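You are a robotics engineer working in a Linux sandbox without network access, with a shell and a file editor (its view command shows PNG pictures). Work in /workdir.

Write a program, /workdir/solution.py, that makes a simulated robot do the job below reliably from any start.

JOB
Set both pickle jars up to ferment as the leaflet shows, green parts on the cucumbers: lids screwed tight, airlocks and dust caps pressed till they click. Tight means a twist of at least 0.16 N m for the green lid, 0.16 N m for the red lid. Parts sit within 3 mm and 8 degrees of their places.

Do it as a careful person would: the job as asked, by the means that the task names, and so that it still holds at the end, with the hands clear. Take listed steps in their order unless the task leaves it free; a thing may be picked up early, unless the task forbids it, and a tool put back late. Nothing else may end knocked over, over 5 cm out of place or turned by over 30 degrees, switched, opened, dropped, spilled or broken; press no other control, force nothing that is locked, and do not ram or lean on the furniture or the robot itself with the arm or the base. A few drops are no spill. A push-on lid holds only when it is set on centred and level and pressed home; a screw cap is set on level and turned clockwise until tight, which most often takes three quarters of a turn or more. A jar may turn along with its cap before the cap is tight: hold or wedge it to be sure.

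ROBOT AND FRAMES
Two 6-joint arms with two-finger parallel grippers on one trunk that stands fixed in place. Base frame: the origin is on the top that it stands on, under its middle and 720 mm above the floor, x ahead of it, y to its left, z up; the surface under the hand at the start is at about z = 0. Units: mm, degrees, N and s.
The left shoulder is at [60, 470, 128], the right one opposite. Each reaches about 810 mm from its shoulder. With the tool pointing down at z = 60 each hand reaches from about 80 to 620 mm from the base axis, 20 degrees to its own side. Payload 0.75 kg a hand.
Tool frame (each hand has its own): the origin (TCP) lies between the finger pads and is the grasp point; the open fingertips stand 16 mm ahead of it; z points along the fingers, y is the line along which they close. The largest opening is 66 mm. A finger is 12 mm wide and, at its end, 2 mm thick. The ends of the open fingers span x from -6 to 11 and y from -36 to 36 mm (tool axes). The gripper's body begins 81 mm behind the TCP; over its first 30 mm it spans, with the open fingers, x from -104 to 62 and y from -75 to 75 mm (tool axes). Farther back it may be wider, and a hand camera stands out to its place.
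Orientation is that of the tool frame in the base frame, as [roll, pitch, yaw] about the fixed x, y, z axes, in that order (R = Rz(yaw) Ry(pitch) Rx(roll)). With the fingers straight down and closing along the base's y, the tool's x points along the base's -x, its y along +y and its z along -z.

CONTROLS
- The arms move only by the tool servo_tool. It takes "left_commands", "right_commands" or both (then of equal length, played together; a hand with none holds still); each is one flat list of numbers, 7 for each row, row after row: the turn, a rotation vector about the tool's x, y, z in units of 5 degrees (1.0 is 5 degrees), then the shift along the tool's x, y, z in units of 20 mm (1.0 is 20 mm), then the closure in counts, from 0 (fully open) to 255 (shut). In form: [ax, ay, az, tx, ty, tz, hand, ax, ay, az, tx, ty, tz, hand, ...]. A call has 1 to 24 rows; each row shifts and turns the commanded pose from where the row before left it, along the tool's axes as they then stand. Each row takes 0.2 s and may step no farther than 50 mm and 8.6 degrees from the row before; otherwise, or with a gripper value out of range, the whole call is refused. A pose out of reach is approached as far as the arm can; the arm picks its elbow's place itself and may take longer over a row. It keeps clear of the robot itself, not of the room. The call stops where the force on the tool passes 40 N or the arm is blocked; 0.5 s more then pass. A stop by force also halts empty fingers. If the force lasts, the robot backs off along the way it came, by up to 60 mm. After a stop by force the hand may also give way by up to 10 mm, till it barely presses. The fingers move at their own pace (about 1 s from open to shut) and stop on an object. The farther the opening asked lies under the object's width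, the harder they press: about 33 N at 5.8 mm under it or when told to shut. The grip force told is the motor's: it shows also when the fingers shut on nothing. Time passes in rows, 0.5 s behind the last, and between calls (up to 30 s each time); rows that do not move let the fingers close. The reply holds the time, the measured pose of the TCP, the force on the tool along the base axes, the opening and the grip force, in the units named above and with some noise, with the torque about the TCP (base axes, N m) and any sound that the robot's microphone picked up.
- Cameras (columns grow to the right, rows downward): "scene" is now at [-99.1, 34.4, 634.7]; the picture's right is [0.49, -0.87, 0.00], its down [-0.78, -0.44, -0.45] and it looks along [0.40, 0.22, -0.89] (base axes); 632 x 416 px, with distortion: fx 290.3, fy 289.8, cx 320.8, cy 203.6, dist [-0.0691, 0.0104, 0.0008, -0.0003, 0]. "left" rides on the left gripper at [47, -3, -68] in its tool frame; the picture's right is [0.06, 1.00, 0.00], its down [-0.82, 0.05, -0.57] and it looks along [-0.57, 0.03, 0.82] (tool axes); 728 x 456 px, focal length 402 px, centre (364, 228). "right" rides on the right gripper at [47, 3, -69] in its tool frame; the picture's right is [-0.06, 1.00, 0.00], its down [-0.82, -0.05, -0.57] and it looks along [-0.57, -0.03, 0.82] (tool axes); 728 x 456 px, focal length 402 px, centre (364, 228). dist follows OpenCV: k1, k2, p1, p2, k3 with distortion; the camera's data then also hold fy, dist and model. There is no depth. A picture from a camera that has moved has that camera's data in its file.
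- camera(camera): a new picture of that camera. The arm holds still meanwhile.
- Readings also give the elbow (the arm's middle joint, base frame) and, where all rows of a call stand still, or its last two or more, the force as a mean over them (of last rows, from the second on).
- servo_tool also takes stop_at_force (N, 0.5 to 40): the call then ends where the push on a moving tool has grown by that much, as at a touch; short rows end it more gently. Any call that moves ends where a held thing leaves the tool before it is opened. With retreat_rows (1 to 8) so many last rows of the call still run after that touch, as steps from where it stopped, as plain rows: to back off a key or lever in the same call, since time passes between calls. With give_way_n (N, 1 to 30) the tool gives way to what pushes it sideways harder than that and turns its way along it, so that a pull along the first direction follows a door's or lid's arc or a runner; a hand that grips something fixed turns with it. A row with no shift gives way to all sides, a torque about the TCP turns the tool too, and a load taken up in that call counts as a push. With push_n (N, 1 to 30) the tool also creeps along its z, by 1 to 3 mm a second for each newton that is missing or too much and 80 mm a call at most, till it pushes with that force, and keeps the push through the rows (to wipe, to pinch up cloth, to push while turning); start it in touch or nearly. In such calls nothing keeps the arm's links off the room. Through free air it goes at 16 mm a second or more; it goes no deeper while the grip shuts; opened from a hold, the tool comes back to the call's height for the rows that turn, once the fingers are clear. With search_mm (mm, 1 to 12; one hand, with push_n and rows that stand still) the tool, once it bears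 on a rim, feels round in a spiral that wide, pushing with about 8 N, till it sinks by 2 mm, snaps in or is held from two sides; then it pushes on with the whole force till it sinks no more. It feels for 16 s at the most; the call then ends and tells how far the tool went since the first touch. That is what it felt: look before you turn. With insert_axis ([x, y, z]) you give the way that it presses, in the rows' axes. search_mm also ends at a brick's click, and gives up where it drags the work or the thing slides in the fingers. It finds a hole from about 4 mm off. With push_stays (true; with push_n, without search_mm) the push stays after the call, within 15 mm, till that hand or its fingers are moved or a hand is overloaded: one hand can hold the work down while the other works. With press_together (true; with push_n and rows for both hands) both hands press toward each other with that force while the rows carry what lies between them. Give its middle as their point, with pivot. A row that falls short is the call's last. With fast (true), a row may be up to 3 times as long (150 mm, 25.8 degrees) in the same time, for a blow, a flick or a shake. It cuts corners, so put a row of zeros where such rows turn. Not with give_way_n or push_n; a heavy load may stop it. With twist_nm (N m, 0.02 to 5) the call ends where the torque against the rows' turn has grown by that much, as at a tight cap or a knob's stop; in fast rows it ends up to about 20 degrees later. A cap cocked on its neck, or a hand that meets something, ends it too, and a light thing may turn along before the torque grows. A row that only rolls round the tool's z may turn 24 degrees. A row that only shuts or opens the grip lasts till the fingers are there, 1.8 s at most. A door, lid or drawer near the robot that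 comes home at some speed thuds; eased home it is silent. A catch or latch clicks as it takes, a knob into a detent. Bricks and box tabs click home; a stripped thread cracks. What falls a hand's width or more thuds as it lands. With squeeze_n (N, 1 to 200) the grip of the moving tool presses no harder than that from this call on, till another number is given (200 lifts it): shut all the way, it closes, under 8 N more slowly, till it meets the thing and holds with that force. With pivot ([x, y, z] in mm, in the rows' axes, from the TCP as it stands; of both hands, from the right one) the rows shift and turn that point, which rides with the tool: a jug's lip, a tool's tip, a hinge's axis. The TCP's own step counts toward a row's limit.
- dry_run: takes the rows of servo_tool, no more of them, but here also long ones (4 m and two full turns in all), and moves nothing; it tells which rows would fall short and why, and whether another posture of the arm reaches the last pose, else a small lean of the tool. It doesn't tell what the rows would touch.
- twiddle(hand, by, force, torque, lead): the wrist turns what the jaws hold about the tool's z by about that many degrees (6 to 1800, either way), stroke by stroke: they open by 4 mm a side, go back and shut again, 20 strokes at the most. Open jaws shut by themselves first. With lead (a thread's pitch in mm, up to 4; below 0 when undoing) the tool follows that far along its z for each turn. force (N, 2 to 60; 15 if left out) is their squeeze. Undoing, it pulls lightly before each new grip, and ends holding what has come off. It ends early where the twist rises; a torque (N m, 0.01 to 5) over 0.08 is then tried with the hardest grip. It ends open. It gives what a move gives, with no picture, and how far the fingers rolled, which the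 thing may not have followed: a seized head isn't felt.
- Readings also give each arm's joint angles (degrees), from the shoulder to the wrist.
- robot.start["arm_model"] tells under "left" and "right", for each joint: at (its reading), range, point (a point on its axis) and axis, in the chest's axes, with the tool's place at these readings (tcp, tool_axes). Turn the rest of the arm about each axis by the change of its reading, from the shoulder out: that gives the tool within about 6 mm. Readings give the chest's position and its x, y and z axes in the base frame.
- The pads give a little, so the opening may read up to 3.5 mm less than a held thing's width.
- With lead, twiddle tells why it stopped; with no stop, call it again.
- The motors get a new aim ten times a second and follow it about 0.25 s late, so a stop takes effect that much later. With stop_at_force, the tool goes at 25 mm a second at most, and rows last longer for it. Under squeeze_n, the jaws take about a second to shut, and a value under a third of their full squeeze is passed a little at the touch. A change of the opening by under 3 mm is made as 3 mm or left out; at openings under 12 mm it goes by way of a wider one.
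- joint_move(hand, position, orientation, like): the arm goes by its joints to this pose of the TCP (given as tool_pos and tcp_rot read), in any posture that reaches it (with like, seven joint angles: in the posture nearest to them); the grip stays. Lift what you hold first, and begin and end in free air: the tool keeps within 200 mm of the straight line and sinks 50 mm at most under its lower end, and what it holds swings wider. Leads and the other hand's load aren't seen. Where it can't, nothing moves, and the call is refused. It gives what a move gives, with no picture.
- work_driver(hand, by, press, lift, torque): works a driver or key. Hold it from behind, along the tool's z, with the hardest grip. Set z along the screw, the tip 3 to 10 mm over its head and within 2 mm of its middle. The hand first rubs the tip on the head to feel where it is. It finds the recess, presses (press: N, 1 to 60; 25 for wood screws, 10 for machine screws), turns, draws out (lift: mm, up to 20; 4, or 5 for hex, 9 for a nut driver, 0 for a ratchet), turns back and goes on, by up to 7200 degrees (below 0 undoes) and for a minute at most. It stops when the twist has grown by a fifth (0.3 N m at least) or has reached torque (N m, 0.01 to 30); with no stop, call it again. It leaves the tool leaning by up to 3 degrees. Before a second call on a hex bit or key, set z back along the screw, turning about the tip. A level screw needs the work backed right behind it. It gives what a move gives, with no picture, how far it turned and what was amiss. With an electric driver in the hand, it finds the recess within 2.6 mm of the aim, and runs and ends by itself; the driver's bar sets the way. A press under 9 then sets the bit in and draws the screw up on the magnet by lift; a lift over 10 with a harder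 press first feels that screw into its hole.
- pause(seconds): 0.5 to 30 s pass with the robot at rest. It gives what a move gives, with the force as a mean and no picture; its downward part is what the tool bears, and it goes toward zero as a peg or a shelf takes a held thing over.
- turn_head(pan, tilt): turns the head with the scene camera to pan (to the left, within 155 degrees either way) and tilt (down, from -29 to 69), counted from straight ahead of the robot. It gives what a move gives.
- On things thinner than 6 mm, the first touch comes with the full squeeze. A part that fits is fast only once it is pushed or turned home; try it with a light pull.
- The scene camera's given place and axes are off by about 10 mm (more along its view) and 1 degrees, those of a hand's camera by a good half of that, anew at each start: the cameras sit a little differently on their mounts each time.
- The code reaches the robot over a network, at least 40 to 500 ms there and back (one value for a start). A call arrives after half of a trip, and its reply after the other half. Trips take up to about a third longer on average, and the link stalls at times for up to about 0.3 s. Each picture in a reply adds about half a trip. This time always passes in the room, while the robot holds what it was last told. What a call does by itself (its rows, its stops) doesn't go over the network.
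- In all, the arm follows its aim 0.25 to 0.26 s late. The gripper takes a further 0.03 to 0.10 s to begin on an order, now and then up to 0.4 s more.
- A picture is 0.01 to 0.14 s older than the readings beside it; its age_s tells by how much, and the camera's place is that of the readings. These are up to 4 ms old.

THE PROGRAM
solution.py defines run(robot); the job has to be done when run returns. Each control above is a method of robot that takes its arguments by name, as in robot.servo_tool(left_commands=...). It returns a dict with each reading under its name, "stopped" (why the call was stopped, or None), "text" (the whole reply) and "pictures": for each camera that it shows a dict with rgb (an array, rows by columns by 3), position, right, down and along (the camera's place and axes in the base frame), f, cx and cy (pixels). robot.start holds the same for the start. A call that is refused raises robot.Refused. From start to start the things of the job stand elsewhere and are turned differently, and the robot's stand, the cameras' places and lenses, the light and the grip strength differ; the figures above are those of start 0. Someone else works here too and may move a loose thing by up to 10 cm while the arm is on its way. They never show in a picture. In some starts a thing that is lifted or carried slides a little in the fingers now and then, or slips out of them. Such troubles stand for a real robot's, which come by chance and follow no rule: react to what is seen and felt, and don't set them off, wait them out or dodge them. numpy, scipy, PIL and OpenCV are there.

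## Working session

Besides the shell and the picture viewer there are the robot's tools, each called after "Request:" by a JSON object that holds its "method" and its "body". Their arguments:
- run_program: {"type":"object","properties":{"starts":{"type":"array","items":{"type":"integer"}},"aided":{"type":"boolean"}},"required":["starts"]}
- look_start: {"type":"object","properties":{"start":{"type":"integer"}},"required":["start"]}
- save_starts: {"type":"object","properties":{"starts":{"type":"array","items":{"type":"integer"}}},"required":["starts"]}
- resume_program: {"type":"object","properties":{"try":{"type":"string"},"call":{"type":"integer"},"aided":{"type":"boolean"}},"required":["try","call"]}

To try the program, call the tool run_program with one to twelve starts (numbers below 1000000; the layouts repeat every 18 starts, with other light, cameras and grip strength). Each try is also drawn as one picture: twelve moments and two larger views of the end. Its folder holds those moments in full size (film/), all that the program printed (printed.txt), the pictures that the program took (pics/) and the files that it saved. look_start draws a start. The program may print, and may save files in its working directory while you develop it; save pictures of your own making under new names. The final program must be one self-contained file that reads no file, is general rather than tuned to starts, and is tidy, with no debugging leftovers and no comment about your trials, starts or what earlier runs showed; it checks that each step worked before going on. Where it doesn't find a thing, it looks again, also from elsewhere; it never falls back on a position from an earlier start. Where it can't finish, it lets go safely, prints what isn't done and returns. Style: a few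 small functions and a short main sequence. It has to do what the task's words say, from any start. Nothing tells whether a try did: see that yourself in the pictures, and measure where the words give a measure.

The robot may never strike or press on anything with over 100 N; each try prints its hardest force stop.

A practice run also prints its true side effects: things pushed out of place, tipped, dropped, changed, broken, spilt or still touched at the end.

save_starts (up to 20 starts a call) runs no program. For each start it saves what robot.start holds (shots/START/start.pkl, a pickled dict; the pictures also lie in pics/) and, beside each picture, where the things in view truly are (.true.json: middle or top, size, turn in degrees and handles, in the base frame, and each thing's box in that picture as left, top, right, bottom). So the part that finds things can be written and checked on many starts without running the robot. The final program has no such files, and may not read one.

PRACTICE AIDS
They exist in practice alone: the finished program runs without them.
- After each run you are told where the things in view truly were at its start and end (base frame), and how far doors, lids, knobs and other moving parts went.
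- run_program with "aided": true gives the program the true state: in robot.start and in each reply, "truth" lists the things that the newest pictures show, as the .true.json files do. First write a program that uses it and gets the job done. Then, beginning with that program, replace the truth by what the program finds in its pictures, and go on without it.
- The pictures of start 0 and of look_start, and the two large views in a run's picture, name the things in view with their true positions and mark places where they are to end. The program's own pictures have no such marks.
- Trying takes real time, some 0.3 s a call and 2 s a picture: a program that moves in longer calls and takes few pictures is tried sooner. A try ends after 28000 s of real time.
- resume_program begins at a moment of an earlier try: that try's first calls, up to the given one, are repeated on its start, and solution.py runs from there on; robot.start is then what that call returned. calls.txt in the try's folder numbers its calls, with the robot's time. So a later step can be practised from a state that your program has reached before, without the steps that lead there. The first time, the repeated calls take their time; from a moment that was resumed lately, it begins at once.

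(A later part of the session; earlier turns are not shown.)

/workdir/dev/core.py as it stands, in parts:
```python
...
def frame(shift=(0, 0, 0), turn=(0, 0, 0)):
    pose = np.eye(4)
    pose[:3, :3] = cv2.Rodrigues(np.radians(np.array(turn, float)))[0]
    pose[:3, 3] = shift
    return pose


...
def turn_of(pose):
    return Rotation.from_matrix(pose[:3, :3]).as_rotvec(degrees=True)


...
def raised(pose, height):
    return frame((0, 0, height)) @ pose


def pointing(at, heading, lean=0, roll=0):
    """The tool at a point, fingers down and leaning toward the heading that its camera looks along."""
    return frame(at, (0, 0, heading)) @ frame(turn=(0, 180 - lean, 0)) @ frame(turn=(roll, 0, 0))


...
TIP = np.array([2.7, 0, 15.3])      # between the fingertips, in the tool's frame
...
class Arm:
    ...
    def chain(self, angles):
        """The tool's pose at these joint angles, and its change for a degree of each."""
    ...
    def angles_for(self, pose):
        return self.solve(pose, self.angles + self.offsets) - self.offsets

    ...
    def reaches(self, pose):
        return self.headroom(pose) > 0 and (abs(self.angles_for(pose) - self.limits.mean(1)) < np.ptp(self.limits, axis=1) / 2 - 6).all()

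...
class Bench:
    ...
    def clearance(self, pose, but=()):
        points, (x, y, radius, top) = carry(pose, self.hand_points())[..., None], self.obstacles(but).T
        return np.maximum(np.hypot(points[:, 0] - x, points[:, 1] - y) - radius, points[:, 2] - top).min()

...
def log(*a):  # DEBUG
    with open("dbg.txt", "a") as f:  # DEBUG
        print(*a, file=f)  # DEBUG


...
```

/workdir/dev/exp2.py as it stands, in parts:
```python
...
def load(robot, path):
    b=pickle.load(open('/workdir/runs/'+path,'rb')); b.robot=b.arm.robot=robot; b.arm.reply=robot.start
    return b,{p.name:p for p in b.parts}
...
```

View /tmp/m.png

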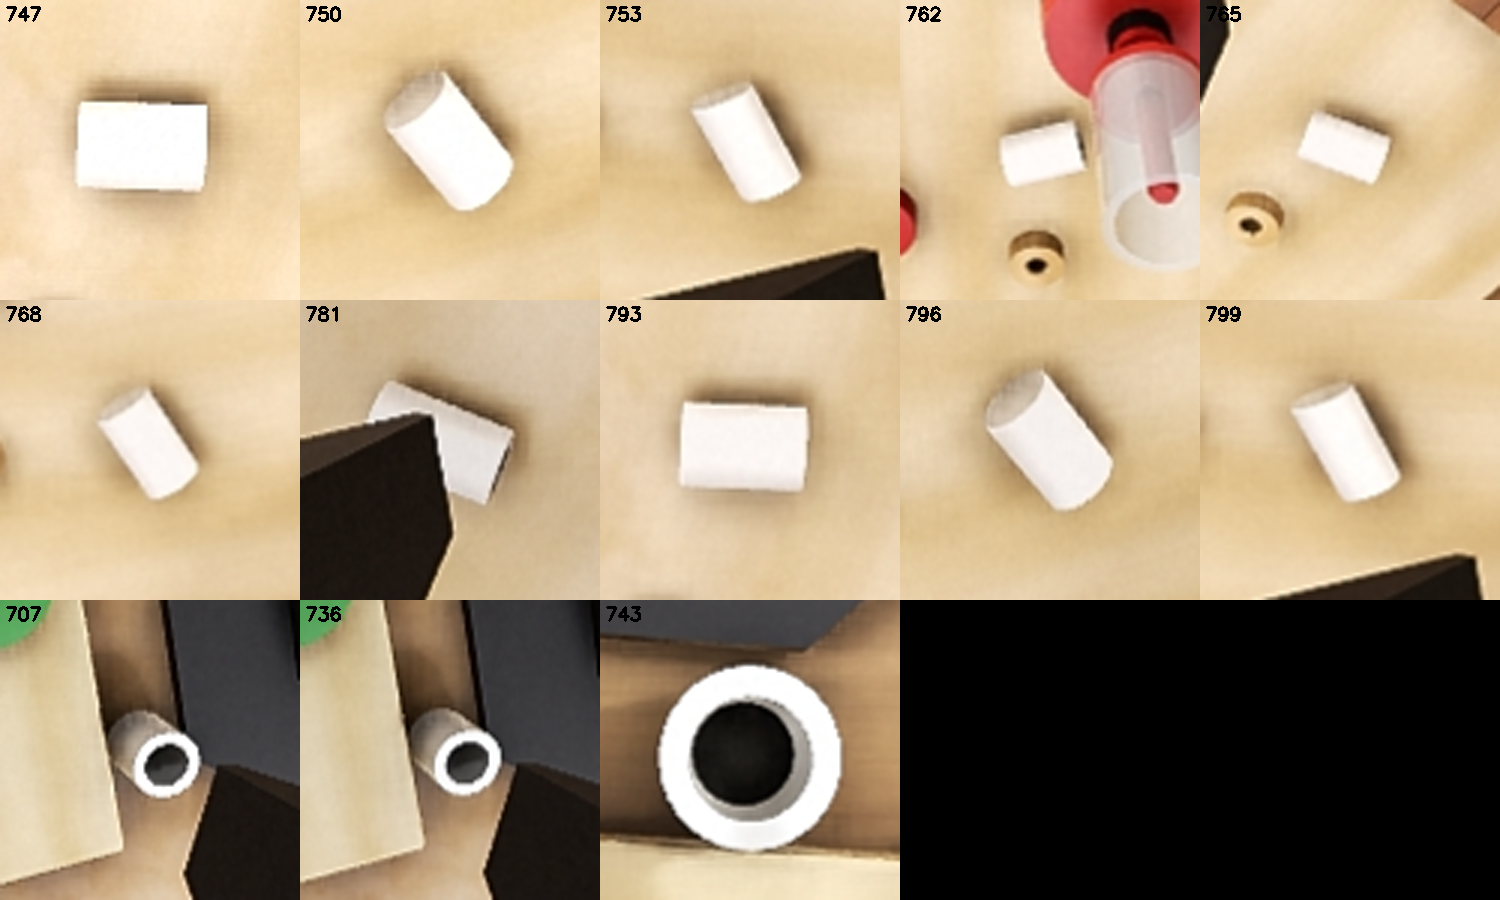

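```bash
cd /workdir
grep -n "STOP" -A0 runs/025_start134/dbg.txt | cut -c1-200; python - <<'E'
import numpy as np
np.set_printoptions(suppress=True,linewidth=220,precision=1)
L=np.loadtxt('/workdir/runs/025_start134/lag.txt')
for r in L[(L[:,-1]>812)&(L[:,-1]<925)]: print(r[-1],r[6:12],r[-3])
E
grep -rn "out of reach\|clear of\|itself" runs/0[01]*/printed.txt | cut -c1-400 | head -8
```

```text
497:      STOP stopped in row 6 (left hand): the held thing left the tool; the commanded pose is now the measured one orce: 0.0
--
527:      STOP stopped in row 7 (left hand): the held thing left the tool; the commanded pose is now the measured one orce: 0.1
--
548:      STOP None 9.9]
--
578:      STOP stopped in row 5 (left hand): the held thing left the tool; the commanded pose is now the measured one orce: 0.2
--
599:      STOP None ]
818.7 [40.2 -1.  85.   0.1 96.5  2.4] 0.0
825.9 [-22.6 -19.6 139.4   3.2  85.4   8.8] 0.0
828.6 [-22.6 -23.9 133.5   3.2  95.6   9.3] 0.0
837.8 [ 62.7  26.4  39.5   1.3 109.7  -9.8] 0.0
841.5 [ 82.2  18.2  57.9 -12.4  96.   57.2] 0.0
844.5 [ 71.9  -5.7  70.2  -5.  114.4  72.5] 0.0
848.4 [ 31.2 -39.1  96.3  -3.2 119.1  36.4] 0.0
852.7 [  9.7 -16.9  84.3  11.  114.6  85.9] 0.0
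860.4 [39.8 -0.4 84.2  0.1 96.7  2.4] 0.0
865.8 [ -9.6 -18.9 140.7  -3.9  83.5  -5.8] 0.0
867.3 [ -9.3 -12.8 144.5  -4.   73.5  -4.9] 0.0
868.2 [ -9.3 -10.9 145.5  -4.1  70.7  -4.7] 0.0
869.0 [ -9.3 -10.9 145.5  -4.1  70.7  -4.7] 0.0
869.8 [ -9.3 -10.9 145.5  -4.1  70.7  -4.7] 0.0
870.6 [ -9.3 -10.9 145.5  -4.1  70.7  -4.7] 0.0
871.3 [ -9.3 -10.9 145.5  -4.1  70.7  -4.7] 0.0
875.9 [ -9.6 -14.8 143.2  -4.   77.1  -5.2] 255.0
878.8 [ -9.6 -20.6 138.2  -3.9  87.9  -6. ] 228.0
889.2 [ 62.7  26.4  39.5   1.3 109.7  -9.8] 0.0
892.8 [ 82.2  18.2  57.9 -12.4  96.   57.2] 0.0
895.9 [ 71.9  -5.7  70.2  -5.  114.4  72.5] 0.0
899.9 [ 31.2 -39.1  96.3  -3.2 119.1  36.4] 0.0
904.0 [  9.7 -16.9  84.3  11.  114.6  85.9] 0.0
911.8 [40.  -0.8 84.7  0.1 96.6  2.4] 0.0
918.9 [ -3.5 -20.6 140.3  -7.6  84.7 -13. ] 0.0
921.6 [ -3.5 -24.8 134.3  -7.6  94.9 -14.3] 0.0
runs/006_start1/printed.txt:66:    raise Failed("a pose is out of reach")
runs/006_start1/printed.txt:67:core.Failed: a pose is out of reach
runs/014_start1/printed.txt:19:    raise Failed(self.reply["stopped"] or "a pose is out of reach")
runs/014_start1/printed.txt:20:core.Failed: a pose is out of reach
```

```bash
cd /workdir; cat > dev/exp3.py <<'E'
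import pickle, dbg2, core, time
from core import *
from exp2 import load
def deep(robot):
    b,P=load(robot,'025_start134/state_green_float.pkl'); arm=b.arm
    def rows(aims):
        out=[]; start=arm.chain(arm.aim)[0]
        for a in aims:
            end=arm.chain(a)[0]; rel=inv(start)@end
            out+=[*turn_of(rel)/5,*rel[:3,3]/20,0]; start=end
        return out
    for name,at,h,l in [('ok',(222,504,40),12,0),('h90',(222,504,40),102,0),('h180',(222,504,40),175,0),('near',(180,506,28),45,-25),('near2',(180,506,28),0,-25),('near3',(180,506,28),0,25),('side',(330,240,215),60,-45),('side2',(330,240,215),110,-75),('side3',(330,240,215),-130,-45)]:
        pose=pointing(at,h,l)@frame(-TIP)
        try:
            q=arm.angles_for(pose)
            t=time.time(); r=robot.dry_run(left_commands=rows([arm.angles_for(raised(pose,100)),q]))
            log(name,q.round(),arm.reaches(pose),b.clearance(pose).round(),round(time.time()-t,2),{k:v for k,v in r.items() if k!='truth'})
        except (Failed,robot.Refused) as e: log(name,'X',e)
E

```

```text
(no output)
```

Request:
{"method": "resume_program", "body": {"try": "025_start134", "call": 579, "aided": true}}

```text
start 134: the program ran to its end; ended at 715 s after 9 calls; force stops 0; side effects: none; picture: runs/029_start134/film.png
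truly, at the start (base frame, mm): cucumber jar middle [320.0, 365.0, 65.0], turned -90.0 degrees; pickle weight middle [225.0, 255.0, 24.0], turned -90.0 degrees; airlock float middle [220.0, 503.0, 29.0], turned -90.0 degrees; onion jar middle [320.0, 5.0, 65.0], turned -90.0 degrees; pickle weight middle [225.0, 115.0, 24.0], turned -90.0 degrees; airlock float middle [220.0, -133.0, 29.0], turned -90.0 degrees; green lid middle [226.0, 345.0, 24.0], turned -90.0 degrees; green airlock middle [295.0, 460.0, 51.0], turned -90.0 degrees; green dust cap middle [220.0, 433.0, 18.0], turned -90.0 degrees; red lid middle [226.0, 25.0, 24.0], turned -90.0 degrees; red airlock middle [295.0, -90.0, 51.0], turned -90.0 degrees; red dust cap middle [220.0, -63.0, 18.0], turned -90.0 degrees; teal gym shorts middle [409.0, -324.0, 34.0], its own corners (two of the hem, then the upper outer ends) [[363.0, -314.0, 1.0], [372.0, -443.0, 1.0], [476.0, -442.0, 5.0], [502.0, -294.0, 2.0]], the middle of its top edge [429.0, -400.0, 1.0], 18% lying open; jar stand middle [330.0, 185.0, 27.0], turned -90.0 degrees; pickling leaflet middle [576.0, 518.0, 133.0], turned -92.0 degrees; pickling board middle [300.0, 185.0, 11.0], turned -90.0 degrees
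truly, at the end (base frame, mm): cucumber jar middle [328.0, 241.0, 75.0], turned -93.0 degrees; airlock float middle [220.0, 503.0, 29.0], turned -90.0 degrees; onion jar middle [328.0, 131.0, 75.0], turned -93.0 degrees; airlock float middle [220.0, -133.0, 29.0], turned -90.0 degrees; green lid middle [328.0, 241.0, 126.0], turned 111.0 degrees; green airlock middle [328.0, 241.0, 166.0], turned -131.0 degrees; green dust cap middle [220.0, 433.0, 18.0], turned -90.0 degrees; red lid middle [328.0, 131.0, 126.0], turned 163.0 degrees; red airlock middle [328.0, 131.0, 166.0], turned -81.0 degrees; red dust cap middle [220.0, -63.0, 18.0], turned -90.0 degrees; teal gym shorts middle [409.0, -324.0, 34.0], its own corners (two of the hem, then the upper outer ends) [[363.0, -314.0, 1.0], [372.0, -443.0, 1.0], [476.0, -442.0, 5.0], [502.0, -294.0, 2.0]], the middle of its top edge [429.0, -400.0, 1.0], 18% lying open; jar stand middle [328.0, 186.0, 27.0], turned -90.0 degrees; pickling board middle [300.0, 185.0, 11.0], turned -90.0 degrees
```

```bash
cd /workdir; cut -c1-900 runs/029_start134/dbg.txt
```

```text
ok [-12. -27. 151.   0.  56.   3.] True 17.0 0.15 {'stopped': None, 'text': 'every row is in reach', 'every row is in reach': '', 'pictures': {}}
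h90 [-13. -27. 151.   0.  57.  92.] True 10.0 0.15 {'stopped': None, 'text': "left hand would fall short: row 2 (row 2: the arm would meet the robot's body; short by 19.0 mm and 0.0 degrees; no clear posture reaches the last pose from here; it does with the tool turned by [-4.0, 15.0, 0.0] degrees about the base axes)", 'left hand would fall short': "row 2 (row 2: the arm would meet the robot's body; short by 19.0 mm and 0.0 degrees; no clear posture reaches the last pose from here; it does with the tool turned by [-4.0, 15.0, 0.0] degrees about the base axes)", 'pictures': {}}
h180 [-12. -28. 152.   0.  57. 165.] True -28.0 0.15 {'stopped': None, 'text': 'left hand would fall short: row 1, 2 (row 1: joint 6 at its end (1 is at the shoulder); short by 29.0 mm and 9.0 degrees; another posture of the arm reaches the last pose)', 'left hand would fall short': 'row 1, 2 (row 1: joint 6 at its end (1 is at the shoulder); short by 29.0 mm and 9.0 degrees; another posture of the arm reaches the last pose)', 'pictures': {}}
near [-29. -12. 147.   7.  70.  15.] True 5.0 0.14 {'stopped': None, 'text': "left hand would fall short: row 2 (row 2: the arm would meet the robot's body; short by 61.0 mm and 0.0 degrees; no clear posture reaches the last pose from here)", 'left hand would fall short': "row 2 (row 2: the arm would meet the robot's body; short by 61.0 mm and 0.0 degrees; no clear posture reaches the last pose from here)", 'pictures': {}}
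near2 [ -9. -11. 146.  -4.  70.  -5.] True 13.0 0.13 {'stopped': None, 'text': 'every row is in reach', 'every row is in reach': '', 'pictures': {}}
near3 [-48. -62. 171.  23.  56. -56.] True -52.0 0.18 {'stopped': None, 'text': "left hand would fall short: row 2 (row 2: the arm would meet the robot's body; short by 50.0 mm and 0.0 degrees; no clear posture reaches the last pose from here)", 'left hand would fall short': "row 2 (row 2: the arm would meet the robot's body; short by 50.0 mm and 0.0 degrees; no clear posture reaches the last pose from here)", 'pictures': {}}
side [ 16.   1. 101.  43.  92.  74.] True 16.0 0.11 {'stopped': None, 'text': 'every row is in reach', 'every row is in reach': '', 'pictures': {}}
side2 [ 10. -21. 144.  93.  58.  63.] True 15.0 0.13 {'stopped': None, 'text': 'every row is in reach', 'every row is in reach': '', 'pictures': {}}
side3 [ 64.   6.  94. -41.  99. -63.] True 17.0 0.13 {'stopped': None, 'text': 'every row is in reach', 'every row is in reach': '', 'pictures': {}}
```

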